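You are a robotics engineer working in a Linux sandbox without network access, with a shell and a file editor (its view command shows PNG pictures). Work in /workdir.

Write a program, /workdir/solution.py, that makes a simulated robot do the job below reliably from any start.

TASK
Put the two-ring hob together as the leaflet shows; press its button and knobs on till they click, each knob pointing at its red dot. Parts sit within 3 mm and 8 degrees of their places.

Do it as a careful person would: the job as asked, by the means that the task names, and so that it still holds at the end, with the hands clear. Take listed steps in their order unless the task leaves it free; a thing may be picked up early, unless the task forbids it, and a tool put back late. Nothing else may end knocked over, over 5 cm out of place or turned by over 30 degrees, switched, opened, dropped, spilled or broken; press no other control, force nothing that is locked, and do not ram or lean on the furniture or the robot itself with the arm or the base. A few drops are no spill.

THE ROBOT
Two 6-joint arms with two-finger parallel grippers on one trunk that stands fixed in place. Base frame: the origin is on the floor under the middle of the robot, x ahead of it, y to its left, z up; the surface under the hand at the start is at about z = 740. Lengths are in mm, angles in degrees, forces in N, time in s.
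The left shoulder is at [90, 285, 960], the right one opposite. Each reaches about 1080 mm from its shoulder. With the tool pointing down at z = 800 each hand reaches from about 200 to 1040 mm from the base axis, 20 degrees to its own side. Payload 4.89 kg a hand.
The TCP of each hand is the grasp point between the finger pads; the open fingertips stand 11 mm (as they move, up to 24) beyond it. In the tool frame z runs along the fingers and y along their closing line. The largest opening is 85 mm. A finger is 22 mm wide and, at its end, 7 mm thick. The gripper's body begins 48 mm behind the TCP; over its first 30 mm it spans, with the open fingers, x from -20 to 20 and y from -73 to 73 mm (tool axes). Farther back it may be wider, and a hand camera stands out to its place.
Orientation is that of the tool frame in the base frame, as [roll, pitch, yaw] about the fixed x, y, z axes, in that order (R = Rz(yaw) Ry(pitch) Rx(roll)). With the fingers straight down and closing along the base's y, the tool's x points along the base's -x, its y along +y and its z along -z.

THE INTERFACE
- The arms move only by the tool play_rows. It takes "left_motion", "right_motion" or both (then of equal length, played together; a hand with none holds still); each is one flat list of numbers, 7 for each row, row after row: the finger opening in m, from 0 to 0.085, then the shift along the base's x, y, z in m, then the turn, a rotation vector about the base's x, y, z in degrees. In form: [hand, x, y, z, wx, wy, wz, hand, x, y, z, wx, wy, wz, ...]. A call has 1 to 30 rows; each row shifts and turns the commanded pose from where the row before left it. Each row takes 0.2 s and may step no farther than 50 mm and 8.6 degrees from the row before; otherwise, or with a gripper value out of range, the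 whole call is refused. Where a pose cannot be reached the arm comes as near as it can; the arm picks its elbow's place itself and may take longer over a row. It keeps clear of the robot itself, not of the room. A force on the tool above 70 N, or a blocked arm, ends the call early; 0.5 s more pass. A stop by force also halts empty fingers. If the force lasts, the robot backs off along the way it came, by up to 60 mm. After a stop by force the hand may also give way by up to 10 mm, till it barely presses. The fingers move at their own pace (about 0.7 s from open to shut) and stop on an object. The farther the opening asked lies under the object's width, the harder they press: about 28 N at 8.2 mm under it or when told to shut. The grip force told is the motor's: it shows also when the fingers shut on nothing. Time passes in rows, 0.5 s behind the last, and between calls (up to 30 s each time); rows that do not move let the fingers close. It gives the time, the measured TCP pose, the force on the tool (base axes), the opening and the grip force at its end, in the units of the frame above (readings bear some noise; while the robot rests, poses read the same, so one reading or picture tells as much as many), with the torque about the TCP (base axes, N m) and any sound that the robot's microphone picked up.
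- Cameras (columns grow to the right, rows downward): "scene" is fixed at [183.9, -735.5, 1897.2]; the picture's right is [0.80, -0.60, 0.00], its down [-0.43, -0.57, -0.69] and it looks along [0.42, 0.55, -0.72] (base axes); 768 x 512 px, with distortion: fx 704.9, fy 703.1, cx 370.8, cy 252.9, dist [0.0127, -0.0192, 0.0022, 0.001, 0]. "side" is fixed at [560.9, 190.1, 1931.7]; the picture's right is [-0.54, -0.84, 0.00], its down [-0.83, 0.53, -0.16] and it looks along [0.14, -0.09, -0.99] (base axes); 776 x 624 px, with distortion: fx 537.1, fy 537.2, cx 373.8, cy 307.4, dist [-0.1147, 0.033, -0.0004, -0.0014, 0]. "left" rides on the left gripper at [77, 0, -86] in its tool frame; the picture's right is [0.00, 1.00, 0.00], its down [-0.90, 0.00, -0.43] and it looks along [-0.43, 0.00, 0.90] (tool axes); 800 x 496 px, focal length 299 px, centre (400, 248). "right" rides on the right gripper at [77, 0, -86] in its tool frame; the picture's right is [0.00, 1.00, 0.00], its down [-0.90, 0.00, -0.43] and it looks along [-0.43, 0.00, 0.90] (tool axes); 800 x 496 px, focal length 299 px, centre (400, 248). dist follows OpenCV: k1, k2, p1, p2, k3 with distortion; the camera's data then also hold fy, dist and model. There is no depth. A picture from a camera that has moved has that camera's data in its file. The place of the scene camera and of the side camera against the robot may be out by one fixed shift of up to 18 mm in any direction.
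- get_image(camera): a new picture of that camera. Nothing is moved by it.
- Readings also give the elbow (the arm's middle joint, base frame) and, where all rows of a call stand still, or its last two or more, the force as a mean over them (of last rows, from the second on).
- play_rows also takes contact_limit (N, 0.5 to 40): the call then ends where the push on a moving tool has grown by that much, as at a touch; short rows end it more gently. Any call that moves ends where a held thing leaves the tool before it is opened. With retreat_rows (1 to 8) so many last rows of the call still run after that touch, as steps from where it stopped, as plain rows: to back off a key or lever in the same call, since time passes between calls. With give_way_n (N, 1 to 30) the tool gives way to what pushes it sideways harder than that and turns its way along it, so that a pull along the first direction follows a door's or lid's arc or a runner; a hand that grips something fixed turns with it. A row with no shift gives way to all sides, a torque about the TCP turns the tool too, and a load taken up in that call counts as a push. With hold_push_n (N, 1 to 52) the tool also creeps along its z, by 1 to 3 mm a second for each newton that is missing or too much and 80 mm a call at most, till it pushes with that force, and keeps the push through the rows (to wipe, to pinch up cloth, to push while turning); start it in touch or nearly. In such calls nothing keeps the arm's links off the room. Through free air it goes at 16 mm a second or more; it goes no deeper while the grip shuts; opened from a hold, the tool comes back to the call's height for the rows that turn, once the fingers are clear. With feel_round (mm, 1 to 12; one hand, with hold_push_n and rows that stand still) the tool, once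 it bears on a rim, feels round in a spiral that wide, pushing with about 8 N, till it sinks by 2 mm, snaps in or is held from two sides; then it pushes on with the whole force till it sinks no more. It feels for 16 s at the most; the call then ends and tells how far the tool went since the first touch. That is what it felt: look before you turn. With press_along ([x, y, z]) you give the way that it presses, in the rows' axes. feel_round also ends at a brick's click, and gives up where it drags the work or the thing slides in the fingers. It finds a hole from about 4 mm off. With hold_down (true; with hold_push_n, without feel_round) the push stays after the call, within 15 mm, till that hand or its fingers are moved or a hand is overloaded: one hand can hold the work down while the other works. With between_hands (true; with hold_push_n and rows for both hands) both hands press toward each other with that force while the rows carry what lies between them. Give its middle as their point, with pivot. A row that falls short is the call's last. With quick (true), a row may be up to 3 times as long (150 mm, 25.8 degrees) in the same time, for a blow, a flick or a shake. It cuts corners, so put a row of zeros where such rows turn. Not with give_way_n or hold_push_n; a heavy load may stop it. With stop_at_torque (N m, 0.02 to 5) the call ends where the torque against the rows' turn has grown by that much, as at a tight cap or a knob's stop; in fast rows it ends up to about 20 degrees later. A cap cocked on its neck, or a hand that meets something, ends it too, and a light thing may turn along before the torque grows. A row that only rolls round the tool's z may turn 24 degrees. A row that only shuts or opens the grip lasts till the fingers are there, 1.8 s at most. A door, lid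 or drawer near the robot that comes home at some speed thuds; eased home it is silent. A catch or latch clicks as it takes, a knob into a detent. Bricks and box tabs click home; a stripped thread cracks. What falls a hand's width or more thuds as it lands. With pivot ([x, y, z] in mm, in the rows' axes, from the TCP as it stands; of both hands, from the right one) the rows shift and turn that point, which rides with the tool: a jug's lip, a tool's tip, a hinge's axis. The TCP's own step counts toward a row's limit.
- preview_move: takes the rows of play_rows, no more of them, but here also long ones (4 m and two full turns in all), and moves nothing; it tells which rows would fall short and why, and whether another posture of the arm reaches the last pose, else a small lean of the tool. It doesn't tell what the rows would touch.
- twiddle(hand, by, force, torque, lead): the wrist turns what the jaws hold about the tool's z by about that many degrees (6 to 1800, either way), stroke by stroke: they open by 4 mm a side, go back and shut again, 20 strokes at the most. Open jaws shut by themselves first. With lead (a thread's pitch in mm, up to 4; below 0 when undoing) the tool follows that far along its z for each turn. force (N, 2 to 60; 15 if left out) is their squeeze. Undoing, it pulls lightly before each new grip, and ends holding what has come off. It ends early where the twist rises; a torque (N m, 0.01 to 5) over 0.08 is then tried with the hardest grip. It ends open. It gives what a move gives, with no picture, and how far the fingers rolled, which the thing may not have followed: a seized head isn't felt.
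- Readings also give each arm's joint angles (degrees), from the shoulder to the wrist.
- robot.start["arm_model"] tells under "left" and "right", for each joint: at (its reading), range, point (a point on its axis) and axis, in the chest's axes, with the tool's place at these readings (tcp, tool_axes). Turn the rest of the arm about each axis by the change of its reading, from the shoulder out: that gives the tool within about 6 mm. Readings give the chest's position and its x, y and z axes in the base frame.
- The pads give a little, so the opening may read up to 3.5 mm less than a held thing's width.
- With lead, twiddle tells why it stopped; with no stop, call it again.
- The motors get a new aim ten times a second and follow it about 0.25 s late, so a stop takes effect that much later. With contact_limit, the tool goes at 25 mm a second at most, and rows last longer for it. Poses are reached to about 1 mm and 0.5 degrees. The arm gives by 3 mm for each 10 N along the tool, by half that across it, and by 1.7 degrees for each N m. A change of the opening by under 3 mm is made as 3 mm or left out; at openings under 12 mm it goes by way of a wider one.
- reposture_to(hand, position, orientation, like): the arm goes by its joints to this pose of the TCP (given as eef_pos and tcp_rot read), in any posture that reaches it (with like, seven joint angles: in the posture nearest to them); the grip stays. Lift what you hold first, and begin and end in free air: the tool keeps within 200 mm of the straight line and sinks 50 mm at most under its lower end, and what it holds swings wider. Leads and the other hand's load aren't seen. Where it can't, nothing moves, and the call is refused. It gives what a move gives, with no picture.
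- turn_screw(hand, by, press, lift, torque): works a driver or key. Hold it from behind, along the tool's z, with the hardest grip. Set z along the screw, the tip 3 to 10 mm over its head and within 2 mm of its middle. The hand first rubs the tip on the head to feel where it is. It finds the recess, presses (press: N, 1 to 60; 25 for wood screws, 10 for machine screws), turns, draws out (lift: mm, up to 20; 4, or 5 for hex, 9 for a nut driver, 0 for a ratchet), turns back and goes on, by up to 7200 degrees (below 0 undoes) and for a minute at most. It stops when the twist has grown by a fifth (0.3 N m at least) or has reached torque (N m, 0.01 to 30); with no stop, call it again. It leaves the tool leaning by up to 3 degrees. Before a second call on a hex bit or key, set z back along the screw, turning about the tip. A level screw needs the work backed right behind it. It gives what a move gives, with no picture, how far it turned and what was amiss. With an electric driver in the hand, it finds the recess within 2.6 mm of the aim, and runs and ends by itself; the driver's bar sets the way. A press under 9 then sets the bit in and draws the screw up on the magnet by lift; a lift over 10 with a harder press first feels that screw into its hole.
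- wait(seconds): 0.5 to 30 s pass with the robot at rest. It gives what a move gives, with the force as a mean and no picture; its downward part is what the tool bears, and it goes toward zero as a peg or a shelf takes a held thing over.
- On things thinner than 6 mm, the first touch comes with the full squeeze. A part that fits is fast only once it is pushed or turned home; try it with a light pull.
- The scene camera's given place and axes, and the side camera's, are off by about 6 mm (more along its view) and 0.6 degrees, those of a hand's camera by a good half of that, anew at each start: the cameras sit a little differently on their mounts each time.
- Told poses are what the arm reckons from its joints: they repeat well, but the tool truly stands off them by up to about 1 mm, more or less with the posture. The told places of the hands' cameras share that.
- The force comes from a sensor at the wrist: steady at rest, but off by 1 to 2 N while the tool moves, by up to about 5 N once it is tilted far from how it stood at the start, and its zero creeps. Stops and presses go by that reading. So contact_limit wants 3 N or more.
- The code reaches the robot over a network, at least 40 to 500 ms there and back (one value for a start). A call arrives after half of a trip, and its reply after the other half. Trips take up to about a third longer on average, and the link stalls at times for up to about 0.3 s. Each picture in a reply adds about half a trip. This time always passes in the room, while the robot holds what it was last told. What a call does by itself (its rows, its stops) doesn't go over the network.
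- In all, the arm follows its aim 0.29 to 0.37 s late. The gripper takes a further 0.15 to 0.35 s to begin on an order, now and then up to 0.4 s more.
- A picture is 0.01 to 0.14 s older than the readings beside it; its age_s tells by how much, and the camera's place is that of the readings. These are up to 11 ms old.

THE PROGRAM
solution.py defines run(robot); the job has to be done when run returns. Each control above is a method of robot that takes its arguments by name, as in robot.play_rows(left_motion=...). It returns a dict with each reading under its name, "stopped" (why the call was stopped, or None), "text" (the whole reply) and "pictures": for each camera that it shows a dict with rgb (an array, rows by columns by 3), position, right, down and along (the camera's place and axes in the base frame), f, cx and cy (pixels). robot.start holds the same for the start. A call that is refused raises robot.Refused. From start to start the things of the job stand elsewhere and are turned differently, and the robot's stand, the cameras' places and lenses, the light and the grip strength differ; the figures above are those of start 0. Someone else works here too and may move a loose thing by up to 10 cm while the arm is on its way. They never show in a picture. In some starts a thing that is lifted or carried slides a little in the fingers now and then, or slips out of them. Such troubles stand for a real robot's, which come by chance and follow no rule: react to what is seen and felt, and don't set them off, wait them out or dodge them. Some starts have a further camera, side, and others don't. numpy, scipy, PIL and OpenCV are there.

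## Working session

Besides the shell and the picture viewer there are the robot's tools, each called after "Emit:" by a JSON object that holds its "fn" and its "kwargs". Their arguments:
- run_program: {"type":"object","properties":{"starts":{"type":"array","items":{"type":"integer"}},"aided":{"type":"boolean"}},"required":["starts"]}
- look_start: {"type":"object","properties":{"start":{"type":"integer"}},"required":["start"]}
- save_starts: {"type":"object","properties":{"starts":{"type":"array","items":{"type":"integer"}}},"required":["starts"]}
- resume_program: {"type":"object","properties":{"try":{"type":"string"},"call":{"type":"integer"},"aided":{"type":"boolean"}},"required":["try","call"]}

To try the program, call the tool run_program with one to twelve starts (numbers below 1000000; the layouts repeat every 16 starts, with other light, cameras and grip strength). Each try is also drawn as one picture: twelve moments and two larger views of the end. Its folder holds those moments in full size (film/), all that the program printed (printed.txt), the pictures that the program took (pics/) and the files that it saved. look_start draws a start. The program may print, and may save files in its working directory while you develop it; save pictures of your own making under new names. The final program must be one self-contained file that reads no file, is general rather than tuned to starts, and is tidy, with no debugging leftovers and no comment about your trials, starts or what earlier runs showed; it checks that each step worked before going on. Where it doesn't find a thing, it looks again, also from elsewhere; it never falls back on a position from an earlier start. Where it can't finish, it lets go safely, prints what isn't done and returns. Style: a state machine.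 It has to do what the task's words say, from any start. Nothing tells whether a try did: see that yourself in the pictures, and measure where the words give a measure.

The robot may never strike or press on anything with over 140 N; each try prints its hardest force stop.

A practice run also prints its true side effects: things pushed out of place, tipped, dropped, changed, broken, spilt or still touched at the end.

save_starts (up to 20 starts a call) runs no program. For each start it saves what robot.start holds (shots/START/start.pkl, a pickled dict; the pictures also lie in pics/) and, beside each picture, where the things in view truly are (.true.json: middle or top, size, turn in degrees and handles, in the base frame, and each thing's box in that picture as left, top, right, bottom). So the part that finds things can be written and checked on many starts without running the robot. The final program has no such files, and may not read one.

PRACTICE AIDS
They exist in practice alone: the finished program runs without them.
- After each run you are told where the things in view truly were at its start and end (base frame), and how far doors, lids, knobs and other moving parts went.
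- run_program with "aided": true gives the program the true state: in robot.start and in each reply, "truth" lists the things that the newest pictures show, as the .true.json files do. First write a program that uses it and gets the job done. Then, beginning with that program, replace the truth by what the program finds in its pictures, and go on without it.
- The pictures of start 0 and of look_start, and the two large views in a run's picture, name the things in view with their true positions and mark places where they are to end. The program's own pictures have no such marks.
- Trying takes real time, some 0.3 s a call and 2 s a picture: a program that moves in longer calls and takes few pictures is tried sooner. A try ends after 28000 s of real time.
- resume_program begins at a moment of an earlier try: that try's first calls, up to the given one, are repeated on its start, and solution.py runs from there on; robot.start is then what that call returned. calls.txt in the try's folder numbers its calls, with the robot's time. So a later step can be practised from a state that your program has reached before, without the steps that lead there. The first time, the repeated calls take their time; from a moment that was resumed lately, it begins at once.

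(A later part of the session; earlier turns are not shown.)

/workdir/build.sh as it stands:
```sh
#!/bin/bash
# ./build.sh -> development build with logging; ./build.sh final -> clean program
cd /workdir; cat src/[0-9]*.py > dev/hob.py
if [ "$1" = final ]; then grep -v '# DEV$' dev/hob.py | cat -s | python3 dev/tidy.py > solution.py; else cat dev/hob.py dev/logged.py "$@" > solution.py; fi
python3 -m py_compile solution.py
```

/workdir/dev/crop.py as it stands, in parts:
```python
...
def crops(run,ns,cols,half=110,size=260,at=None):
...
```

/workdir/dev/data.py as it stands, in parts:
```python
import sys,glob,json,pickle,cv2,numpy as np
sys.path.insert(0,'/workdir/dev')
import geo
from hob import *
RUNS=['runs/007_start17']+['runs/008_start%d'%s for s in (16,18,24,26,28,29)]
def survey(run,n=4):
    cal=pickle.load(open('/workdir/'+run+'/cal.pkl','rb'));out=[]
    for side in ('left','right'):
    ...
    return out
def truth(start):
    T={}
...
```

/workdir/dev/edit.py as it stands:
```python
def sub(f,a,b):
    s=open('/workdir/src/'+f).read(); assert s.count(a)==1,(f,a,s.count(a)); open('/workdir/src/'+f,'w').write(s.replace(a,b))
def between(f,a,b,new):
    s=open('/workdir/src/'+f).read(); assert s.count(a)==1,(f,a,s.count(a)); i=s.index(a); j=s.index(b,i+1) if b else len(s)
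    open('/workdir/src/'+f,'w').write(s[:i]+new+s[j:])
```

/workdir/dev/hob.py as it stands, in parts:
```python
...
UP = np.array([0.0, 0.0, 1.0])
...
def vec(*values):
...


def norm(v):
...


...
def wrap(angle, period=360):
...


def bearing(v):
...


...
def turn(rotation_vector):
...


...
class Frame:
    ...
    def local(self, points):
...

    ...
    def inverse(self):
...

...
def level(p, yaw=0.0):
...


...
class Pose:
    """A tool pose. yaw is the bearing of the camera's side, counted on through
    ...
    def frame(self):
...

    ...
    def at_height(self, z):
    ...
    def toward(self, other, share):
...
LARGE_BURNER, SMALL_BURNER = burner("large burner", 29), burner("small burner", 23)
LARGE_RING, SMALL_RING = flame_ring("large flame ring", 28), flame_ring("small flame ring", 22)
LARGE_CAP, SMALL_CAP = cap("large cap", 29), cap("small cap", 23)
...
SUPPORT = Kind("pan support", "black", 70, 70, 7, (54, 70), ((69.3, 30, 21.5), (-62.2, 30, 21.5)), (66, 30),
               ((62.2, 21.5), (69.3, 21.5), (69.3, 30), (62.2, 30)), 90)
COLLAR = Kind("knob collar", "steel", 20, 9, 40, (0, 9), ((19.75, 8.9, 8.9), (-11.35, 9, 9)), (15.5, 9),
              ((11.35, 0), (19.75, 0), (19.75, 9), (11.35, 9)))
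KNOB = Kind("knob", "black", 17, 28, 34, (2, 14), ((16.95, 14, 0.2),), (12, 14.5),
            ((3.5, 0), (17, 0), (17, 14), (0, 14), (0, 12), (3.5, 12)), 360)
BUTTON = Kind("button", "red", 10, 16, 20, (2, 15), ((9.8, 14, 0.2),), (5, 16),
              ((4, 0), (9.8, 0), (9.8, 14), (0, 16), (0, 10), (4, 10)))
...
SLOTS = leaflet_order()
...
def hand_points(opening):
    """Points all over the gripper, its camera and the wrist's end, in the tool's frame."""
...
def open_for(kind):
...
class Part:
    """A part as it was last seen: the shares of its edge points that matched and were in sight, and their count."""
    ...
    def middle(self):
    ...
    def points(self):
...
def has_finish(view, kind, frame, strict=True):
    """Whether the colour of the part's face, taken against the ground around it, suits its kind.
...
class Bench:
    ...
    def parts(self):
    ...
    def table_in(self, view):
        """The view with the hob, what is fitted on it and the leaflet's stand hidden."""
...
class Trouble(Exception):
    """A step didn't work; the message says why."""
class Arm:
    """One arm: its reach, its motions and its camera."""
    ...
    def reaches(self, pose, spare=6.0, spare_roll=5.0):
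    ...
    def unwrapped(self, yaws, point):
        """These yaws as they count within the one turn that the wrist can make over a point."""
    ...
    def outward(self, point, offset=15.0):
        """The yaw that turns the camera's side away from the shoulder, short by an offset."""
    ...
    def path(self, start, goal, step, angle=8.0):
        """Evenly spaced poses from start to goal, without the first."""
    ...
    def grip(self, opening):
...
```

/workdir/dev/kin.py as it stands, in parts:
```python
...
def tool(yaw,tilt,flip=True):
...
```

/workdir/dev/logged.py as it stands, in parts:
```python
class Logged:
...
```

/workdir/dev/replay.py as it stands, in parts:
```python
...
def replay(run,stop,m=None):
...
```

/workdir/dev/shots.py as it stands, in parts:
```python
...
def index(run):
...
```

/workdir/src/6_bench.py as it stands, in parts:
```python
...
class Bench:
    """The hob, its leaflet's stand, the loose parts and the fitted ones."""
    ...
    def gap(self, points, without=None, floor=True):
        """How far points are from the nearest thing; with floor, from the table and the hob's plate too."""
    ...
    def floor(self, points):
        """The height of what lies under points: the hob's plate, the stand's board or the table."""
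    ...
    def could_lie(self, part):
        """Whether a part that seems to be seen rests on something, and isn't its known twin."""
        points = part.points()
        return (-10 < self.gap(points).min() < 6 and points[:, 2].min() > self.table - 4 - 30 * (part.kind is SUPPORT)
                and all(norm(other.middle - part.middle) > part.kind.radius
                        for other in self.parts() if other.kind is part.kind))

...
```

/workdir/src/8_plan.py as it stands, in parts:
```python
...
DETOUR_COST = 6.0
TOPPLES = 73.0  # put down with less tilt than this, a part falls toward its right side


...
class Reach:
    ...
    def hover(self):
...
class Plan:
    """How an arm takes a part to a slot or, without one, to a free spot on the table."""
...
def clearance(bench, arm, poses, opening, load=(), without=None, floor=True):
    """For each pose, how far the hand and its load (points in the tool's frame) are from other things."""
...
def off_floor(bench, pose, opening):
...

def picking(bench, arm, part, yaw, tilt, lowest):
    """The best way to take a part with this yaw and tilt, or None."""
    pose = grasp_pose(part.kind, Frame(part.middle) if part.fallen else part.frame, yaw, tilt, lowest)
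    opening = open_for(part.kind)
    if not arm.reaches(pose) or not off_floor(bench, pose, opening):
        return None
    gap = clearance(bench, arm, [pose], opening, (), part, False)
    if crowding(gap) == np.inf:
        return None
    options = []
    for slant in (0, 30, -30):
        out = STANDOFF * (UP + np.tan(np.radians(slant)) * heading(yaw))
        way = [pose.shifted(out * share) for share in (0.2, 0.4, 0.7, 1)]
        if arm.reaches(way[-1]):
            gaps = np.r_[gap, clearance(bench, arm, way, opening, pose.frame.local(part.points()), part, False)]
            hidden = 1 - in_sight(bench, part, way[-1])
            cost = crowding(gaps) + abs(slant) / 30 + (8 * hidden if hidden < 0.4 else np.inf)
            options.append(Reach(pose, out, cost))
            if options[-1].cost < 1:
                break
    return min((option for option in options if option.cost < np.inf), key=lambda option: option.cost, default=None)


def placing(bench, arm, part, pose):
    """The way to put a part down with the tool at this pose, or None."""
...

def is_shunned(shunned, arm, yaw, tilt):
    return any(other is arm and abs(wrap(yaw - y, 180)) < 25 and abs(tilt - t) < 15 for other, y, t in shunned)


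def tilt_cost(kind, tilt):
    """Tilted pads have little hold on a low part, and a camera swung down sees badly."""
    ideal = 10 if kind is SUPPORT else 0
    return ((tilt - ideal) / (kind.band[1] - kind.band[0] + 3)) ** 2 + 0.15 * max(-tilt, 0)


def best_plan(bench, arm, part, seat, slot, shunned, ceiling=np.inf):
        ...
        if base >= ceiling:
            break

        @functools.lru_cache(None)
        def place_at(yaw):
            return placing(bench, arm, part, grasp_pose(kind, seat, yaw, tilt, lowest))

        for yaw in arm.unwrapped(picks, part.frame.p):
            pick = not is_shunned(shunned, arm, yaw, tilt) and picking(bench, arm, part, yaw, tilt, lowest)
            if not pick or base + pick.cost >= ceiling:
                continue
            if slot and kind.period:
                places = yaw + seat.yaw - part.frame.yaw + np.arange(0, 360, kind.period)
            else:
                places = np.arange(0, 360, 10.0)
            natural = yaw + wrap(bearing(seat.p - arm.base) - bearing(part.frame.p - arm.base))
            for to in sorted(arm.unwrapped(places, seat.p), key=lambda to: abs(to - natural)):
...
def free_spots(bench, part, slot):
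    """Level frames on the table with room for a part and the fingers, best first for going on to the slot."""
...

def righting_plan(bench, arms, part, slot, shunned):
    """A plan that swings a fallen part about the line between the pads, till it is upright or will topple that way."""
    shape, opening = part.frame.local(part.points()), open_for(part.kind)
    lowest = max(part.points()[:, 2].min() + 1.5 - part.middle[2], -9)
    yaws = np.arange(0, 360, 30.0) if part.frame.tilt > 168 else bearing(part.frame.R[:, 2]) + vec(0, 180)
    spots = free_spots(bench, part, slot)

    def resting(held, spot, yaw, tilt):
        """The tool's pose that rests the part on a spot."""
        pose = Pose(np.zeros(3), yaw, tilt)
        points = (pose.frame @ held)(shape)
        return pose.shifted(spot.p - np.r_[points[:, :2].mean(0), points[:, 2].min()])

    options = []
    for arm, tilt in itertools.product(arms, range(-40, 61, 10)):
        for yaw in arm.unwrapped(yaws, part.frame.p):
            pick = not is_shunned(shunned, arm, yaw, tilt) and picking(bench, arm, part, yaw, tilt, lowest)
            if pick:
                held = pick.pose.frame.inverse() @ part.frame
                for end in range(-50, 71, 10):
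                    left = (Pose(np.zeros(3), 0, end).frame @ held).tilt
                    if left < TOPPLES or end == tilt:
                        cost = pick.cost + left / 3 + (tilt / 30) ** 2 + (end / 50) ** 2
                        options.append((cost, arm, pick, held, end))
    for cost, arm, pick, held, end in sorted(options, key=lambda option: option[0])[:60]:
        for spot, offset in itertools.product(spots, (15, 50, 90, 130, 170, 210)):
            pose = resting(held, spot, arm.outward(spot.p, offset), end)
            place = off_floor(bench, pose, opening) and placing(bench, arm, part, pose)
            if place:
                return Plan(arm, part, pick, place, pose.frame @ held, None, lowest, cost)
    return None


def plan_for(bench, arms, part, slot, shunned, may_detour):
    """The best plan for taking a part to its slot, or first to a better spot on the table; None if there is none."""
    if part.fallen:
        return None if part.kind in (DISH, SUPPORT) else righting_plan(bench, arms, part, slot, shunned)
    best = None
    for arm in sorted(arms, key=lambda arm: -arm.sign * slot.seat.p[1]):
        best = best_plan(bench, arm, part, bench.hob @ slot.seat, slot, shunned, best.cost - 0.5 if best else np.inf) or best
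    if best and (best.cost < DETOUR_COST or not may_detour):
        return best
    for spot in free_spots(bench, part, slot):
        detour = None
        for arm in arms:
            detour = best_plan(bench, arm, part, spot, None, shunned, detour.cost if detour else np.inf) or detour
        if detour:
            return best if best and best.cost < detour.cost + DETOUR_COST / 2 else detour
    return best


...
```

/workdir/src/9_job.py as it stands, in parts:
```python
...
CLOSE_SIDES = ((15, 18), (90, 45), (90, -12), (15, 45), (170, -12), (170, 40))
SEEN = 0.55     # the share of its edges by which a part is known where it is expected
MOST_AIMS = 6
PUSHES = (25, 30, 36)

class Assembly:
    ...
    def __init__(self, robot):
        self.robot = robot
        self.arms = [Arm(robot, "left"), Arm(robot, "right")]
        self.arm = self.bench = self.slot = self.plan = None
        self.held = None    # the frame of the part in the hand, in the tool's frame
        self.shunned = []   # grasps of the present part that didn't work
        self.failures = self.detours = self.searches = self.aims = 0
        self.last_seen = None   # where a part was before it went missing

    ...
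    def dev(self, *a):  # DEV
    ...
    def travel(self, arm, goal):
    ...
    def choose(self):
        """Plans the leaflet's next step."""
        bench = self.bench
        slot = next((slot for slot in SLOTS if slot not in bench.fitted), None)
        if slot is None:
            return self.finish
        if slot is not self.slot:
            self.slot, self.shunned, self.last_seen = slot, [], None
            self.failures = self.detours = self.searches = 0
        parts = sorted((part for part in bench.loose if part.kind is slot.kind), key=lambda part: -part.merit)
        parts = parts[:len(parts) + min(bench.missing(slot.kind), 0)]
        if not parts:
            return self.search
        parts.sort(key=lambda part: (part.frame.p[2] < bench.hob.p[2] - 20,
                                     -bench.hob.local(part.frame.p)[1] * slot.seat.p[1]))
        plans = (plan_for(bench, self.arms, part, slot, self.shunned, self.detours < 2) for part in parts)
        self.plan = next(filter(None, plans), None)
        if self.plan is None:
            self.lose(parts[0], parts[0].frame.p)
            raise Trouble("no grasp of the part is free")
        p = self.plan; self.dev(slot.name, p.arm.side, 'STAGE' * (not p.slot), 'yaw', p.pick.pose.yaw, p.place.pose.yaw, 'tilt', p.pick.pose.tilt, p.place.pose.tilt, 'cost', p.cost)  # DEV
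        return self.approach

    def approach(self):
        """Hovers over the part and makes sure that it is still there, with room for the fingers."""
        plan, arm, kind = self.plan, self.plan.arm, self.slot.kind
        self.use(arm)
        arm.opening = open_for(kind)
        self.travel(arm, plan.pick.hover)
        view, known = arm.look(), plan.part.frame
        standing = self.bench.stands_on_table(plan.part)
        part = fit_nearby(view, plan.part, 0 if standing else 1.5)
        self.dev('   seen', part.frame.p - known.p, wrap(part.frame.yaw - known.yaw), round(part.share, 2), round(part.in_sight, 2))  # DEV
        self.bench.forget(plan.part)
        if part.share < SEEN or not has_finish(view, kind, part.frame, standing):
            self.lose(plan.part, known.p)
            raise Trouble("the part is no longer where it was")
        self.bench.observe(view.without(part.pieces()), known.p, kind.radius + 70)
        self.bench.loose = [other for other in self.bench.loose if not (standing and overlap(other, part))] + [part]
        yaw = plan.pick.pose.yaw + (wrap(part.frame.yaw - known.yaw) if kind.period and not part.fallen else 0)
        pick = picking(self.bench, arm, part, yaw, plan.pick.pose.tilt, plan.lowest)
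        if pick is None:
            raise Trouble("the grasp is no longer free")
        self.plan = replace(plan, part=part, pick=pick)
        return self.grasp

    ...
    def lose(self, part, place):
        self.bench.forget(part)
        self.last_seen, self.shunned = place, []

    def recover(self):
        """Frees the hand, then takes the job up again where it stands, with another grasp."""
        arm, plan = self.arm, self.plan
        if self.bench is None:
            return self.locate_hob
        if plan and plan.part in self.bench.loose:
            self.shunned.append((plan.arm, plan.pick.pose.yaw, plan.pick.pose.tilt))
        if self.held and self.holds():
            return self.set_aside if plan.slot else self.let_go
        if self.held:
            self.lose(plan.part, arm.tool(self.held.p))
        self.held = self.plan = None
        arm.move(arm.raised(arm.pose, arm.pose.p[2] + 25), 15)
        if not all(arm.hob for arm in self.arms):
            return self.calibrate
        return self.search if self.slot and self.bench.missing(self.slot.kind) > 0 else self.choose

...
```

```bash
cd /workdir && python3 - <<'EOF'
import sys; sys.path.insert(0,'dev')
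from edit import *
J='9_job.py'
sub(J, '''        if part.share < SEEN or not has_finish(view, kind, part.frame, standing):
''', '''        if part.share < (SEEN if has_finish(self.bench.table_in(view), kind, part.frame, standing) else SURE):
''')
sub(J, '''SEEN = 0.55     # the share of its edges by which a part is known where it is expected
''', '''SEEN = 0.55     # the share of its edges by which a part is known where it is expected
SURE = 0.7      # the share by which it is known there whatever its colour seems to be
''')
sub(J, "self.shunned = []   # grasps of the present part that didn't work", "self.shunned = []   # grasps that didn't work, as (arm, pose)")
sub(J, '''            self.lose(parts[0], parts[0].frame.p)
''', '''            self.shunned = []
            self.lose(parts[0], parts[0].frame.p)
''')
sub(J, "self.last_seen, self.shunned = place, []", "self.last_seen = place")
sub(J, '''        if plan and plan.part in self.bench.loose:
            self.shunned.append((plan.arm, plan.pick.pose.yaw, plan.pick.pose.tilt))
''', '''        if plan:
            self.shunned.append((plan.arm, plan.pick.pose))
''')
P='8_plan.py'
between(P, 'def is_shunned', '\n\n\ndef tilt_cost', '''def is_shunned(shunned, arm, pose):
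    return any(other is arm and norm(failed.p - pose.p) < 25 and abs(wrap(failed.yaw - pose.yaw, 180)) < 25
               and abs(failed.tilt - pose.tilt) < 15 for other, failed in shunned)''')
sub(P, '''def picking(bench, arm, part, yaw, tilt, lowest):''', '''def picking(bench, arm, part, yaw, tilt, lowest, shunned=()):''')
sub(P, '''    if not arm.reaches(pose) or not off_floor(bench, pose, opening):''', '''    if is_shunned(shunned, arm, pose) or not arm.reaches(pose) or not off_floor(bench, pose, opening):''')
s=open('src/'+P).read()
s=s.replace("not is_shunned(shunned, arm, yaw, tilt) and picking(bench, arm, part, yaw, tilt, lowest)","picking(bench, arm, part, yaw, tilt, lowest, shunned)")
# move is_shunned above picking
i=s.index('def is_shunned'); j=s.index('def tilt_cost'); blk=s[i:j]; s=s[:i]+s[j:]
s=s.replace('def picking(',blk+'def picking(')
open('src/'+P,'w').write(s)
EOF
cat > dev/exp_drop.py <<'EOF'


SLOTS[:] = [s for s in SLOTS if s.kind in FIRST] + [s for s in SLOTS if s.kind not in FIRST]


class Dropper(Assembly):
    dropped = []

    def choose(self):
        if all(s in self.bench.fitted for s in SLOTS if s.kind in FIRST):
            return self.finish
        return super().choose()

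    def give_up(self):
        self.dev('NOTE GAVE UP')
        super().give_up()
        self.bench.fitted[self.slot] = self.slot.seat
        self.failures = 0
        return self.choose

    def carry(self):
        plan, arm = self.plan, self.arm
        if self.dropped.count(self.slot) < TIMES and not plan.part.fallen and self.slot.kind not in SPARED:
            self.dropped.append(self.slot)
            load = Part(plan.part.kind, self.held).points()
            for _ in range(50):
                goal = plan.pick.hover.toward(plan.place.hover, max(0, self.rng.uniform(*SHARE)))
                goal = goal.at_height(plan.place.hover.p[2] + self.rng.uniform(-60, 30))
                goal.tilt += self.rng.uniform(-1, 1) * (10 if plan.part.kind is SUPPORT else SKEW)
                if arm.reaches(goal) and clearance(self.bench, arm, [goal], 85, load, plan.part) > 10:
                    self.travel(arm, goal)
                    self.dev('NOTE drop at', self.bench.hob.local(arm.tool(self.held.p)), (arm.tool @ self.held).tilt)
                    arm.grip(open_for(plan.part.kind))
                    arm.grip(0)
                    raise Trouble("dropped")
        return super().carry()


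def run(robot):
    a = Dropper(Logged(robot))
    a.rng = np.random.default_rng(int(abs(robot.start["left_eef_pos"][0]) * 10) + SEED)
    a.run()
EOF
cat > dev/cfg.py <<'EOF'


FIRST, SPARED, SHARE, SKEW, SEED, TIMES = (COLLAR, KNOB, BUTTON), (), (-0.5, 0.8), 20, 0, 1
MOST_FAILURES = 5
SEARCH_SIDES = SEARCH_SIDES[:2]
EOF
./build.sh dev/cfg.py dev/exp_drop.py; cat dev/sum2.py
```

```text
import sys,re,glob
for run in sys.argv[1:]:
  for d in sorted(glob.glob(f'/workdir/runs/{run}*')):
    print('==',d.split('/')[-1])
    for l in open(d+'/dev.txt'):
        l=re.sub(r'\s+',' ',l).replace('[ ','[').replace('NOTE ','')
        if re.search(r'\] (suspect|drop|felt|TROUBLE (?!dropped))| yaw ',l): print(re.sub(r'^\[\d+ ','[',l)[:130])
```

Emit:
{"fn": "run_program", "kwargs": {"starts": [1,5,9]}}

```text
start 1: the program ran to its end; ended at 1015 s after 482 calls; force stops 0; side effects: none; picture: runs/017_start1/film.png
truly, at the start (base frame, mm): drip dish middle [778.0, 448.0, 747.0], turned -116.0 degrees; large burner middle [1069.0, -294.0, 753.0], turned 81.0 degrees; large flame ring middle [871.0, 248.0, 747.0], turned -89.0 degrees; large burner cap middle [734.0, -291.0, 747.0], turned -79.0 degrees; pan support middle [973.0, 390.0, 775.0], turned 38.0 degrees; knob collar middle [753.0, 299.0, 744.0], turned -73.0 degrees; drip dish middle [751.0, -415.0, 747.0], turned 110.0 degrees; small burner middle [947.0, 250.0, 753.0], turned -99.0 degrees; small flame ring middle [900.0, -251.0, 747.0], turned 47.0 degrees; small burner cap middle [753.0, 190.0, 747.0], turned 42.0 degrees; pan support middle [931.0, -373.0, 775.0], turned -93.0 degrees; knob collar middle [751.0, -139.0, 744.0], turned 12.0 degrees; gas knob middle [713.0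, 58.0, 754.0], turned 130.0 degrees; gas knob middle [698.0, -58.0, 754.0], turned 115.0 degrees; igniter button middle [774.0, 64.0, 748.0], turned -75.0 degrees
truly, at the end (base frame, mm): drip dish middle [778.0, 448.0, 747.0], turned -116.0 degrees; large burner middle [1069.0, -294.0, 753.0], turned 81.0 degrees; large flame ring middle [871.0, 248.0, 747.0], turned -89.0 degrees; large burner cap middle [734.0, -291.0, 747.0], turned -79.0 degrees; pan support middle [1055.0, 351.0, 775.0], turned 38.0 degrees; knob collar middle [834.0, 78.0, 814.0], turned -92.0 degrees; drip dish middle [751.0, -415.0, 747.0], turned 110.0 degrees; small burner middle [947.0, 250.0, 753.0], turned -99.0 degrees; small flame ring middle [900.0, -251.0, 747.0], turned 47.0 degrees; small burner cap middle [753.0, 190.0, 747.0], turned 42.0 degrees; pan support middle [931.0, -373.0, 775.0], turned -93.0 degrees; knob collar middle [833.0, -67.0, 814.0], turned -120.0 degrees; gas knob middle [106.0, -186.0, 58.0], turned 115.0 degrees; gas knob middle [834.0, 77.0, 833.0], turned -91.0 degrees; igniter button middle [722.0, 26.0, 748.0], turned -26.0 degrees
left knob collar: dropped
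right knob collar: dropped
left knob: dropped
left knob: the left arm stopped in row 4 (left hand): the held thing left the tool; the commanded pose is now the measured one
right knob: no grasp of the part is free
right knob: no grasp of the part is free
right knob: no grasp of the part is free
right knob: no grasp of the part is free
right knob: no grasp of the part is free
right knob: no grasp of the part is free
igniter button: dropped
Not done: left drip dish, right drip dish, large burner, small burner, large flame ring, small flame ring, large cap, small cap, left pan support, right pan support

start 5: the program ran to its end; ended at 611 s after 316 calls; force stops 0; side effects: none; picture: runs/017_start5/film.png
truly, at the start (base frame, mm): drip dish middle [617.0, 270.0, 747.0], turned -104.0 degrees; large burner middle [841.0, -284.0, 753.0], turned -80.0 degrees; large flame ring middle [912.0, 319.0, 747.0], turned 43.0 degrees; large burner cap middle [573.0, -324.0, 747.0], turned -91.0 degrees; pan support middle [783.0, 319.0, 775.0], turned 93.0 degrees; knob collar middle [644.0, 414.0, 744.0], turned -160.0 degrees; drip dish middle [597.0, -442.0, 747.0], turned -86.0 degrees; small burner middle [862.0, 192.0, 753.0], turned 142.0 degrees; small flame ring middle [739.0, -285.0, 747.0], turned -83.0 degrees; small burner cap middle [543.0, -66.0, 747.0], turned -39.0 degrees; pan support middle [781.0, -424.0, 775.0], turned 84.0 degrees; knob collar middle [598.0, -255.0, 744.0], turned 6.0 degrees; gas knob middle [611.0, -29.0, 754.0], turned -88.0 degrees; gas knob middle [600.0, -136.0, 754.0], turned 62.0 degrees; igniter button middle [569.0, 87.0, 748.0], turned 71.0 degrees; two-ring hob middle [772.0, -45.0, 786.0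], turned -90.0 degrees
truly, at the end (base frame, mm): drip dish middle [617.0, 270.0, 747.0], turned -104.0 degrees; large burner middle [841.0, -284.0, 753.0], turned -80.0 degrees; large flame ring middle [912.0, 319.0, 747.0], turned 43.0 degrees; large burner cap middle [573.0, -324.0, 747.0], turned -91.0 degrees; pan support middle [783.0, 319.0, 775.0], turned 93.0 degrees; knob collar middle [684.0, 27.0, 814.0], turned 175.0 degrees; drip dish middle [597.0, -442.0, 747.0], turned -86.0 degrees; small burner middle [862.0, 192.0, 753.0], turned 142.0 degrees; small flame ring middle [739.0, -285.0, 747.0], turned -83.0 degrees; small burner cap middle [543.0, -66.0, 747.0], turned -39.0 degrees; pan support middle [781.0, -424.0, 775.0], turned 84.0 degrees; knob collar middle [684.0, -117.0, 814.0], turned -7.0 degrees; gas knob middle [684.0, 27.0, 833.0], turned -92.0 degrees; gas knob middle [684.0, -117.0, 833.0], turned -91.0 degrees; igniter button middle [684.0, -45.0, 819.0], turned 73.0 degrees; spray face middle [730.0, 680.0, 833.0], turned -90.0 degrees
left knob collar: dropped
right knob collar: dropped
left knob: dropped
right knob: dropped
igniter button: dropped
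Not done: left drip dish, right drip dish, large burner, small burner, large flame ring, small flame ring, large cap, small cap, left pan support, right pan support

start 9: the program ran to its end; ended at 1274 s after 522 calls; force stops 0; side effects: stove knob large on the floor; picture: runs/017_start9/film.png
truly, at the start (base frame, mm): drip dish middle [693.0, 394.0, 747.0], turned -170.0 degrees; large burner middle [886.0, -301.0, 753.0], turned -178.0 degrees; large flame ring middle [795.0, 228.0, 747.0], turned 21.0 degrees; large burner cap middle [733.0, -287.0, 747.0], turned 158.0 degrees; pan support middle [953.0, 349.0, 775.0], turned -82.0 degrees; knob collar middle [583.0, 98.0, 744.0], turned 170.0 degrees; drip dish middle [638.0, -440.0, 747.0], turned -152.0 degrees; small burner middle [618.0, 237.0, 753.0], turned 156.0 degrees; small flame ring middle [650.0, -117.0, 747.0], turned -105.0 degrees; small burner cap middle [694.0, 251.0, 747.0], turned -4.0 degrees; pan support middle [859.0, -446.0, 775.0], turned -118.0 degrees; knob collar middle [626.0, -236.0, 744.0], turned -9.0 degrees; gas knob middle [613.0, -32.0, 754.0], turned 4.0 degrees; gas knob middle [578.0, -167.0, 754.0], turned -146.0 degrees; igniter button middle [670.0, -179.0, 748.0], turned 146.0 degrees; two-ring hob middle [822.0, -45.0, 786.0], turned -90.0 degrees
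truly, at the end (base frame, mm): drip dish middle [693.0, 394.0, 747.0], turned -170.0 degrees; large burner middle [886.0, -301.0, 753.0], turned -178.0 degrees; large flame ring middle [795.0, 228.0, 747.0], turned 21.0 degrees; large burner cap middle [733.0, -287.0, 747.0], turned 158.0 degrees; pan support middle [953.0, 349.0, 775.0], turned -82.0 degrees; knob collar middle [734.0, 27.0, 814.0], turned -170.0 degrees; drip dish middle [638.0, -440.0, 747.0], turned -152.0 degrees; small burner middle [618.0, 237.0, 753.0], turned 156.0 degrees; small flame ring middle [650.0, -117.0, 747.0], turned -105.0 degrees; small burner cap middle [694.0, 251.0, 747.0], turned -4.0 degrees; pan support middle [859.0, -446.0, 775.0], turned -118.0 degrees; knob collar middle [734.0, -116.0, 814.0], turned 6.0 degrees; gas knob middle [1402.0, 867.0, 13.0], turned -98.0 degrees; gas knob middle [734.0, 27.0, 833.0], turned -87.0 degrees; igniter button middle [734.0, -45.0, 819.0], turned -27.0 degrees; spray face middle [780.0, 680.0, 833.0], turned -90.0 degrees
left knob collar: dropped
right knob collar: dropped
left knob: dropped
right knob: no grasp of the part is free
right knob: no grasp of the part is free
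right knob: no grasp of the part is free
right knob: no grasp of the part is free
right knob: no grasp of the part is free
right knob: no grasp of the part is free
igniter button: dropped
Not done: left drip dish, right drip dish, large burner, small burner, large flame ring, small flame ring, large cap, small cap, left pan support, right pan support
```

```bash
cd /workdir && python3 dev/sum2.py 017 | cut -c1-120; grep -h GAVE runs/017*/dev.txt
```

```text
== 017_start1
[#56] left knob collar left yaw -20.0 -30.0 tilt 0 0 cost 0.29 
[#71] drop at [-175.1 281.6 25.2] 15.39 
[#86] suspect [763.5 288.1 745.2] 0 1.0 -> [763.6 287.8 745.2] 179 0.89 87 
[#86] left knob collar left yaw -120.0 -140.0 tilt 0 0 cost 0.32 
[#106] right knob collar right yaw 30.0 30.0 tilt 0 0 cost 0.34 
[#119] drop at [-147. -111. 12.5] 2.82 
[#134] suspect [676.9 -115.8 744.7] 0 0.9 -> [676.5 -115.6 745.4] 178 0.9 88 
[#134] right knob collar right yaw 40.0 40.0 tilt 0 0 cost 0.25 
[#155] left knob left yaw -170.0 -31.4 tilt 10 10 cost 3.82 
[#169] drop at [-148.5 70.8 42.5] 16.51 
[#184] suspect [935.9 101.4 823. ] 2 0.82 -> [937.8 100.9 821.2] 1 0.83 40 
[#184] left knob left yaw -190.0 -34.4 tilt 10 10 cost 3.98 
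[#195] TROUBLE the left arm stopped in row 4 (left hand): the held thing left the tool; the commanded pose is now the me
[#208] suspect [661.3 -53.4 747.7] 0 0.98 -> [661.3 -53.4 748. ] 4 0.91 54 
[#208] left knob left yaw -160.0 -30.3 tilt 10 10 cost 3.53 
[#228] felt [-0.1 0.5 1.9] [0.9 -0.3 1.3] stopped in row 8 (left hand): it sank and bears again, or is held from two sid
[#234] TROUBLE no grasp of the part is free 
[#247] suspect [934.6 101.2 843.5] 16 0.79 -> [936.5 101.5 839. ] 164 0.48 -12 
[#256] suspect [871.2 248.5 758.6] 52 0.78 -> [871.1 248. 751.7] 13 0.63 11 
[#265] suspect [845. 79.8 850.4] 29 0.82 -> [832.7 75.6 846.1] 148 0.49 -9 
[#279] suspect [938.3 103.1 829. ] 152 0.76 -> [939.4 99.8 818.7] 5 0.7 16 
[#279] TROUBLE no grasp of the part is free 
[#292] suspect [937.7 101.4 820.7] 2 1.0 -> [937.6 101. 821.1] 1 0.79 32 
[#292] TROUBLE no grasp of the part is free 
[#304] suspect [937.4 100.9 820.8] 4 0.95 -> [937.5 101.1 821.3] 0 0.81 37 
[#304] TROUBLE no grasp of the part is free 
[#316] suspect [936.6 101.3 822.2] 9 0.89 -> [937.4 101.2 821.5] 1 0.83 40 
[#316] TROUBLE no grasp of the part is free 
[#329] suspect [937.6 101.1 820.1] 1 1.0 -> [937.7 101. 821.3] 0 0.79 33 
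[#329] TROUBLE no grasp of the part is free 
[#329] igniter button left yaw -180.0 -180.0 tilt 0 0 cost 1.01 
[#339] drop at [-152.5 39.6 61.5] 15.4 
[#356] suspect [775.4 0.4 747.7] 0 0.88 -> [775.4 0.4 749.9] 178 0.97 47 
[#356] igniter button left STAGE yaw -180.0 -47.85 tilt -10 -10 cost 59.5 
[#382] suspect [702.5 6.7 747.7] 0 0.97 -> [702.1 6.3 749.8] 179 0.97 46 
[#382] igniter button left STAGE yaw -360.0 -48.67 tilt 0 0 cost 59.56 
[#410] suspect [743.4 -34.6 747.7] 0 1.0 -> [743.5 -34.6 749.7] 179 0.97 48 
[#410] igniter button left STAGE yaw -180.0 -45.79 tilt 0 0 cost 59.83 
[#436] suspect [723. 26. 747.7] 0 1.0 -> [722.7 25.4 750.1] 179 0.99 48 
[#436] igniter button left STAGE yaw -360.0 -49.47 tilt 0 0 cost 59.57 
[#465] suspect [722.1 -33.1 747.7] 0 0.97 -> [722.3 -33.3 749.9] 179 0.96 47 
[#465] igniter button left STAGE yaw -180.0 -45.79 tilt 0 0 cost 59.64 
== 017_start5
[#54] left knob collar left yaw -10.0 -40.0 tilt 0 0 cost 0.27 
[#68] drop at [-104.3 150.9 17. ] 19.1 
[#83] suspect [684. 106.4 813.5] 174 0.95 -> [683.7 106.1 814.2] 178 0.87 81 
[#83] left knob collar left yaw -30.0 -40.0 tilt 0 0 cost 0.33 
[#104] right knob collar right yaw 20.0 30.0 tilt 0 0 cost 0.3 
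[#117] drop at [-189.8 -212.3 22. ] 0.51 
[#132] suspect [600.3 -256.7 744.4] 0 1.0 -> [600.1 -256.9 744.8] 178 0.93 93 
[#132] right knob collar right yaw 50.0 30.0 tilt 0 0 cost 0.46 
[#152] left knob left yaw -180.0 -181.5 tilt 10 10 cost 2.34 
[#165] drop at [-140.5 46.9 71.7] 9.21 
[#180] suspect [552.8 -0.2 747. ] 0 0.96 -> [552.3 -0.3 747.8] 3 0.91 53 
[#180] left knob left yaw -120.0 -127.3 tilt 10 10 cost 1.99 
[#201] felt [-0.2 0.7 2.2] [0.4 -0.7 1.6] stopped in row 8 (left hand): it sank and bears again, or is held from two sid
[#207] right knob right yaw 180.0 27.9 tilt 0 0 cost 3.92 
[#221] drop at [-174.9 -89.7 82.1] 4.99 
[#236] suspect [622.9 -154. 746.9] 0 0.85 -> [622.3 -154.1 747.8] 4 0.9 50 
[#236] right knob right yaw 350.0 234.4 tilt 10 10 cost 4.34 
[#257] felt [-0.1 -0.2 1.9] [0.4 -0.7 1.3] stopped in row 8 (right hand): it sank and bears again, or is held from two s
[#263] igniter button left yaw -90.0 -90.0 tilt 0 0 cost 0.05 
[#276] drop at [-202.8 116.9 31.6] 7.0 
[#291] suspect [580.7 68.7 747. ] 0 0.97 -> [579.7 68.6 747.5] 2 0.97 36 
[#291] igniter button left yaw -120.0 -120.0 tilt 0 0 cost 0.16 
== 017_start9
[#54] left knob collar left yaw -40.0 -40.0 tilt 0 0 cost 0.27 
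[#67] drop at [-250.7 139.3 54.3] 13.73 
[#82] suspect [588.6 93.8 744.7] 0 1.0 -> [588.7 93.8 744.5] 179 0.94 96 
[#82] left knob collar left yaw -140.0 -140.0 tilt 0 0 cost 0.26 
[#103] right knob collar right yaw 40.0 40.0 tilt 0 0 cost 0.26 
[#116] drop at [-216.8 -196.9 35.6] 15.39 
[#131] suspect [620.4 -241.7 744. ] 0 1.0 -> [620.3 -241.6 745.6] 179 0.89 86 
[#131] right knob collar right yaw 130.0 140.0 tilt 0 0 cost 0.3 
[#151] left knob left yaw -100.0 -193.8 tilt 10 10 cost 2.88 
[#164] drop at [-225. 14.6 10.6] 2.73 
[#179] suspect [542.2 4. 759.6] 57 0.76 -> [530.6 13.9 762.9] 75 0.52 -4 
[#190] suspect [539.7 -114.3 759.7] 109 0.69 -> [542.1 -94.6 758.6] 87 0.57 2 
[#199] suspect [542.7 -196.5 757.1] 97 0.67 -> [524.7 -196. 753.9] 89 0.59 5 
[#213] suspect [538.1 145.9 760.3] 113 0.86 -> [543.8 139.5 758.9] 92 0.48 -9 
[#222] suspect [538.9 65.9 759.8] 85 0.74 -> [547.4 92.3 763.2] 67 0.46 -12 
[#231] suspect [539.2 -53.5 757.6] 79 0.82 -> [538.4 -54. 756.8] 78 0.47 -10 
[#245] suspect [520.9 -102.7 759.5] 61 0.9 -> [511.1 -107.6 757.2] 64 0.56 1 
[#254] suspect [533.6 -224. 758. ] 78 0.86 -> [537. -228.6 756.8] 93 0.59 4 
[#263] suspect [532.1 -19.8 756.6] 118 0.73 -> [526.9 8.4 754.7] 79 0.56 1 
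[#277] suspect [745.7 33. 856.2] 169 0.83 -> [730.4 17.3 843.4] 5 0.47 -12 
[#288] suspect [836.5 49.8 828.2] 156 0.76 -> [837.3 49.7 815.8] 18 0.61 7 
[#297] suspect [740.4 36. 830.4] 153 0.66 -> [737.8 32.2 827.6] 73 0.54 -1 
[#311] suspect [836.8 -142.6 825.2] 160 0.85 -> [837.8 -141.5 819.6] 10 0.71 23 
[#311] left knob left yaw -110.0 -53.8 tilt 10 10 cost 2.3 
[#337] TROUBLE no grasp of the part is free 
[#352] suspect [745.2 -116.8 838. ] 7 0.92 -> [732. -110.3 829.5] 4 0.55 0 
[#360] suspect [839.3 -141.3 828.6] 158 0.82 -> [838. -140.5 820.3] 1 0.72 29 
[#360] TROUBLE no grasp of the part is free 
[#373] suspect [836.8 -142.1 826.9] 164 0.83 -> [838. -139.5 823.6] 7 0.69 21 
[#373] TROUBLE no grasp of the part is free 
[#386] suspect [836.7 -143.4 828.7] 157 0.79 -> [837.6 -140. 822. ] 174 0.73 29 
[#386] TROUBLE no grasp of the part is free 
[#399] suspect [837.6 -144.5 846.1] 28 0.85 -> [837.2 -132.9 839. ] 167 0.46 -14 
[#408] suspect [739.6 -123.8 824.2] 25 0.76 -> [726.2 -116. 823.5] 40 0.56 2 
[#417] suspect [837.5 -141.7 820.5] 12 0.77 -> [837.9 -141.3 819.8] 8 0.72 26 
[#417] TROUBLE no grasp of the part is free 
[#430] suspect [838. -140.6 821. ] 1 0.91 -> [837.9 -141.3 820.6] 7 0.73 27 
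[#430] TROUBLE no grasp of the part is free 
[#430] igniter button left yaw -180.0 -170.0 tilt 0 0 cost 0.38 
[#447] drop at [-133.6 -41.9 56.5] 18.81 
[#463] suspect [684.6 -9.9 751.1] 24 0.71 -> [684.1 -8.8 750.4] 88 0.88 26 
[#463] igniter button left STAGE yaw -365.25 -86.67 tilt 20 70 cost 17.4 
[#497] suspect [603.7 21.7 747.2] 0 1.0 -> [603.5 21.5 748. ] 1 0.95 35 
[#497] igniter button left yaw -100.0 -100.0 tilt 0 0 cost 0.04 
[695 #329] NOTE GAVE UP
[1009 #480] NOTE GAVE UP
[1054 #430] NOTE GAVE UP
```

```bash
cd /workdir/dev && python3 - <<'EOF'
from shots import *
import sys
ix=index('017_start1'); print([n for n in ix if 340<n<390])
EOF
cat crop.py | head -20
```

```text
[345, 348, 352, 356, 359, 373, 376, 379, 382, 386]
from shots import *
def crops(run,ns,cols,half=110,size=260,at=None):
    ims=[]
    for n in ns:
        im=geo.load(index(run)[n][0])['rgb'];c=at or (400,270)
        im=cv2.resize(cv2.getRectSubPix(np.ascontiguousarray(im),(2*half,2*half),c),(size,size),interpolation=cv2.INTER_CUBIC)
        im=(255*(im/255.)**.65).astype(np.uint8)
        cv2.putText(im,str(n),(3,14),0,.5,(0,255,0),1);ims.append(im)
    sheet(ims,cols,'/workdir/v/a.png')
```

```bash
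cd /workdir/dev && python3 - <<'EOF'
from crop import *
crops('017_start1',[345,348,352,356,359,376,379,382],4,half=90,size=330)
EOF
```

```text
(no output)
```

View /workdir/v/a.png

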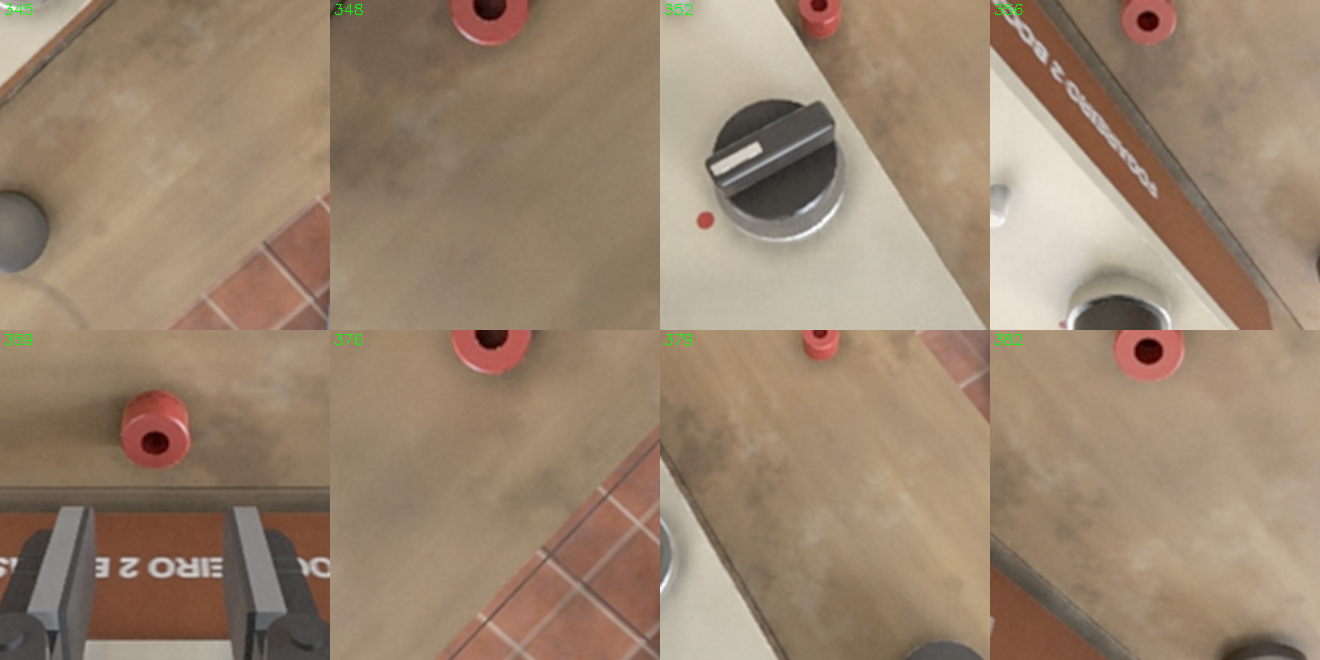

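```bash
cd /workdir && python3 - <<'EOF'
import sys; sys.path.insert(0,'dev')
from edit import *
P='8_plan.py'
sub(P,'''TOPPLES = 73.0  # put down with less tilt than this, a part falls toward its right side
''','')
between(P,'def righting_plan','def plan_for','''def righting_plan(bench, arms, part, slot, shunned):
    """A plan that swings a fallen part about the line between the pads, as near to upright as the hand can."""
    shape, hand = part.frame.local(part.points()), hand_points(round(part.kind.width))
    lowest = max(part.points()[:, 2].min() + 1.5 - part.middle[2], -9)
    along_axis = bearing(part.frame.R[:, 2]) + vec(0, 15, -15, 180, 195, 165)
    yaws = np.arange(0, 360, 30.0) if part.frame.tilt > 168 else along_axis
    options = {}
    for arm, tilt in itertools.product(arms, range(-40, 61, 10)):
        picks = (picking(bench, arm, part, yaw, tilt, lowest, shunned) for yaw in arm.unwrapped(yaws, part.frame.p))
        for pick, end in itertools.product(filter(None, picks), range(-50, 71, 10)):
            held, tool = pick.pose.frame.inverse() @ part.frame, Pose(np.zeros(3), 0, end).frame
            points = (tool @ held)(shape)
            fall = max(points[:, 2].min() - tool(hand)[:, 2].min() + 1, 0)
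            cost = pick.cost + (tool @ held).tilt / 3 + fall / 2 + (tilt / 30) ** 2 + (end / 50) ** 2
            if fall < 8 and cost < options.get((arm, end), [np.inf])[0]:
                options[arm, end] = cost, pick, held, np.r_[points[:, :2].mean(0), points[:, 2].min() - fall]
    spots = free_spots(bench, part, slot)
    for (arm, end), (cost, pick, held, foot) in sorted(options.items(), key=lambda option: option[1][0]):
        for spot, offset in itertools.product(spots, (15, 50, 90, 130, 170, 210)):
            yaw = arm.outward(spot.p, offset)
            pose = Pose(spot.p - turn(yaw * UP) @ foot, yaw, end)
            if place := placing(bench, arm, part, pose):
                return Plan(arm, part, pick, place, pose.frame @ held, None, lowest, cost)
    return None


''')
sub('6_bench.py','''        return (-10 < self.gap(points).min() < 6 and points[:, 2].min() > self.table - 4 - 30 * (part.kind is SUPPORT)
''','''        return (-10 < self.gap(points).min() < 6 and self.gap(part.middle[None]).min() > -4
                and points[:, 2].min() > self.table - 4 - 30 * (part.kind is SUPPORT)
''')
EOF
./build.sh; cat > dev/t32.py <<'EOF'
from shots import *
import replay,time,hob as H
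m,a=replay.replay('017_start5',54,H if False else None)
# rebuild with the current code
class R: start=pickle.load(open('/workdir/runs/017_start5/cal.pkl','rb'))['start']
arms=[Arm(R,'left'),Arm(R,'right')]
b=Bench(level(a.bench.hob.p,a.bench.hob.yaw))
rng=np.random.default_rng(0)
for kind,tilts in ((BUTTON,(180,90)),(KNOB,(180,135,90)),(SMALL_BURNER,(180,55)),(LARGE_BURNER,(180,55)),(LARGE_CAP,(180,90)),(SMALL_CAP,(180,)),(SMALL_RING,(180,90)),(COLLAR,(90,))):
  for t in tilts:
    out=[];t0=time.time()
    for spot in ((-200,0),(-165,100),(-50,-260),(100,330),(-60,0)):
        s=b.hob(vec(*spot,0));s[2]=b.floor(s)
        f=resting(kind,turn(rng.uniform(0,360)*UP)@turn([0,t,0]),s+1000*UP,s)
        p=Part(kind,f);b.loose=[p]
        pl=righting_plan(b,arms,p,next(x for x in SLOTS if x.kind is kind),[])
        out.append('%3d>%3d left %3d fall %.0f'%(pl.pick.pose.tilt,pl.place.pose.tilt,pl.goal.tilt,Part(kind,pl.goal).points()[:,2].min()-b.table) if pl else '-'*22)
    print('%-16s %3d'%(kind.name,t),' | '.join(out),'%.1fs'%((time.time()-t0)/5))
EOF
cd dev; python3 t32.py
```

```text
button           180 -40> 70 left  70 fall 5 | -40> 70 left  70 fall 5 | -40> 70 left  70 fall 5 | -40> 70 left  70 fall 5 | -40> 70 left  70 fall 5 0.9s
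button            90 -10> 70 left  17 fall 5 |  60>-30 left   0 fall 4 | -20> 70 left   0 fall 8 | -20> 70 left   0 fall 8 | -20> 70 left   0 fall 8 0.4s
knob             180 -40> 70 left  70 fall 0 | -40> 70 left  70 fall 0 | -40> 70 left  70 fall -0 | -40> 70 left  70 fall 0 | -40> 70 left  70 fall 0 0.9s
knob             135 -20> 70 left  46 fall -0 |  30> 70 left  95 fall 0 | -40> 70 left  25 fall 2 | -40> 70 left  25 fall 2 | -40> 70 left  25 fall 2 0.5s
knob              90 -10> 70 left   9 fall 5 |  20> 70 left  42 fall -0 | -20> 70 left   0 fall 8 | -20> 70 left   0 fall 8 | -20> 70 left   0 fall 8 0.5s
small burner     180 -40> 70 left  70 fall 0 | -40> 70 left  70 fall -0 | -40> 70 left  70 fall -0 | -40> 70 left  70 fall 0 | -40> 70 left  70 fall 0 1.1s
small burner      55  20>-30 left   4 fall 0 | -20> 30 left  12 fall -0 |  10>-40 left   4 fall 0 |  10>-40 left   4 fall 0 |  10>-40 left   5 fall 0 0.5s
large burner     180 -40> 70 left  70 fall 0 | -40> 70 left  70 fall 0 | -40> 70 left  70 fall 0 | -40> 70 left  70 fall 0 | -40> 70 left  70 fall 0 0.9s
large burner      55  10>-40 left   5 fall 0 | ---------------------- |  10>-40 left   5 fall 0 |  10>-40 left   5 fall 0 | -10> 40 left   5 fall 0 0.4s
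large cap        180 -40> 70 left  70 fall 0 | -40> 70 left  70 fall 0 | -40> 70 left  70 fall -0 | -40> 70 left  70 fall 0 | -40> 70 left  70 fall 0 0.9s
large cap         90  10> 70 left  33 fall 0 | ---------------------- | -20> 70 left   0 fall 7 | -10> 70 left  10 fall 3 | -20> 70 left   0 fall 7 0.5s
small cap        180 -40> 70 left  70 fall 0 | -40> 70 left  70 fall -0 | -40> 70 left  70 fall 0 | -40> 70 left  70 fall 0 | -40> 70 left  70 fall 0 1.1s
small flame ring 180 -40> 70 left  70 fall 0 | -40> 70 left  70 fall 0 | -40> 70 left  70 fall 0 | -40> 70 left  70 fall 0 | -40> 70 left  70 fall 0 1.1s
small flame ring  90 -20> 70 left   0 fall 6 | ---------------------- | -20> 70 left   0 fall 6 | -20> 70 left   0 fall 6 | -20> 70 left   0 fall 6 0.5s
knob collar       90  60>-30 left   0 fall 6 |  10> 70 left  33 fall 0 | -10> 70 left   9 fall 6 | -10> 70 left  10 fall 6 |  60>-30 left   0 fall 6 0.5s
```

```bash
cd /workdir && python3 - <<'EOF'
import sys; sys.path.insert(0,'dev')
from edit import *
sub('8_plan.py',"cost = pick.cost + (tool @ held).tilt / 3 + fall / 2 + (tilt / 30) ** 2 + (end / 50) ** 2","cost = pick.cost + max((tool @ held).tilt, 10) / 3 + fall + (tilt / 30) ** 2 + (end / 50) ** 2")
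EOF
./build.sh; cat > dev/t33.py <<'EOF'
from shots import *
import time
cal=pickle.load(open('/workdir/runs/017_start5/cal.pkl','rb'))
class R: start=cal['start']
arms=[Arm(R,'left'),Arm(R,'right')]
for hx in (788,938):
  b=Bench(level((hx,0,810)))
  for slot in SLOTS[::2]:
    kind=slot.kind;out=[];t0=time.time()
    b.fitted={s:s.seat for s in SLOTS[:SLOTS.index(slot)]}
    for gap in (1,8):
      r=kind.radius+gap
      for spot in ((-133-r,60,-70),(-50,-190-r,-70),(60,190+r,-70),(-100,-150,0),(-70,0,0)):
        p=Part(kind,level(b.hob(vec(*spot)),30));b.loose=[p]
        if b.gap(p.points(),p,False).min()<-.5: out.append('  n/a ');continue
        pl=plan_for(b,arms,p,slot,[],True)
        out.append('%3d%s%2d'%(pl.pick.pose.tilt,'  ' [0] if pl.slot else 'S',pl.cost) if pl else '------')
    print('%-18s'%(kind.name),' | '.join(out),'%.1fs'%((time.time()-t0)/10))
EOF
cd dev; python3 t33.py
```

```text
drip dish            0  3 |   0  2 |   0  2 |   0  0 |   0  1 |   0  1 |   0  1 |   0  1 |   0  0 |   0  1 1.2s
large burner         0  2 |  10  2 |  28  6 |   0  0 |   0  0 |   0  1 |  10  1 |  10  1 |   0  0 |   0  0 0.5s
large flame ring     0  4 |  10  3 |  28S 4 |  10  1 |   0  3 |   0  2 |   0  2 |  10  4 |  10  1 |   0  3 1.8s
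large cap            0  3 |  10  4 |  28S 5 |  10  1 |   0  3 |   0  2 |   0  2 |  10  3 |  10  1 |   0  3 1.6s
pan support         20  4 |  20  4 |  20  4 |   n/a  |   n/a  |  20  2 |  20  2 |  20  2 |   n/a  |   n/a  0.4s
knob collar        -10  5 |  20  5 |  35S12 |   0  0 |  10  2 |   0  1 |   0  2 |  28S 2 |   0  0 |  10  2 1.0s
knob               -10S 5 | ------ | ------ |   0  2 |  10  3 | -10  5 |  20  5 | ------ |   0  2 |  10  3 1.6s
button             ------ | ------ | ------ |   0  0 |   0  0 | -10  6 |  20  5 |  20  7 |   0  0 |   0  0 1.4s
drip dish           10  3 |  20S 3 |  20  4 |  20  2 |  10  1 |  10  1 |  28  4 |  10  1 |  20  2 |  10  1 1.3s
large burner        10  4 |  10S 2 |  20  7 |  20  1 |  10  0 |  10  2 |  28  4 |  20  2 |  20  1 |  10  0 0.7s
large flame ring    10  5 |  10S 2 |  35S 4 |  20  4 |  10  3 |  10  4 |   0S 1 |  20  4 |  20  4 |  10  3 1.2s
large cap           10  5 |  10S 2 |  35S 6 |  20  5 |  10  4 |  10  4 |   0S 1 |  20  5 |  20  5 |  10  4 1.3s
pan support         20  5 |  20  7 |  20  4 |   n/a  |   n/a  |  20  2 |  20  2 |  20  2 |   n/a  |   n/a  0.3s
knob collar        -10  5 |  20  6 |  35S12 |  10  0 |  10  2 |   0  1 |  20  4 |  35S 3 |  10  0 |  10  2 0.8s
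knob               -10S 5 | ------ | ------ |  10  2 |  10  3 | -10  5 |  20  5 | ------ |  10  2 |  10  3 1.0s
button             ------ | ------ | ------ |   0  0 |  10  1 | -10  6 |  20  5 | ------ |   0  0 |  10  1 1.0s
```

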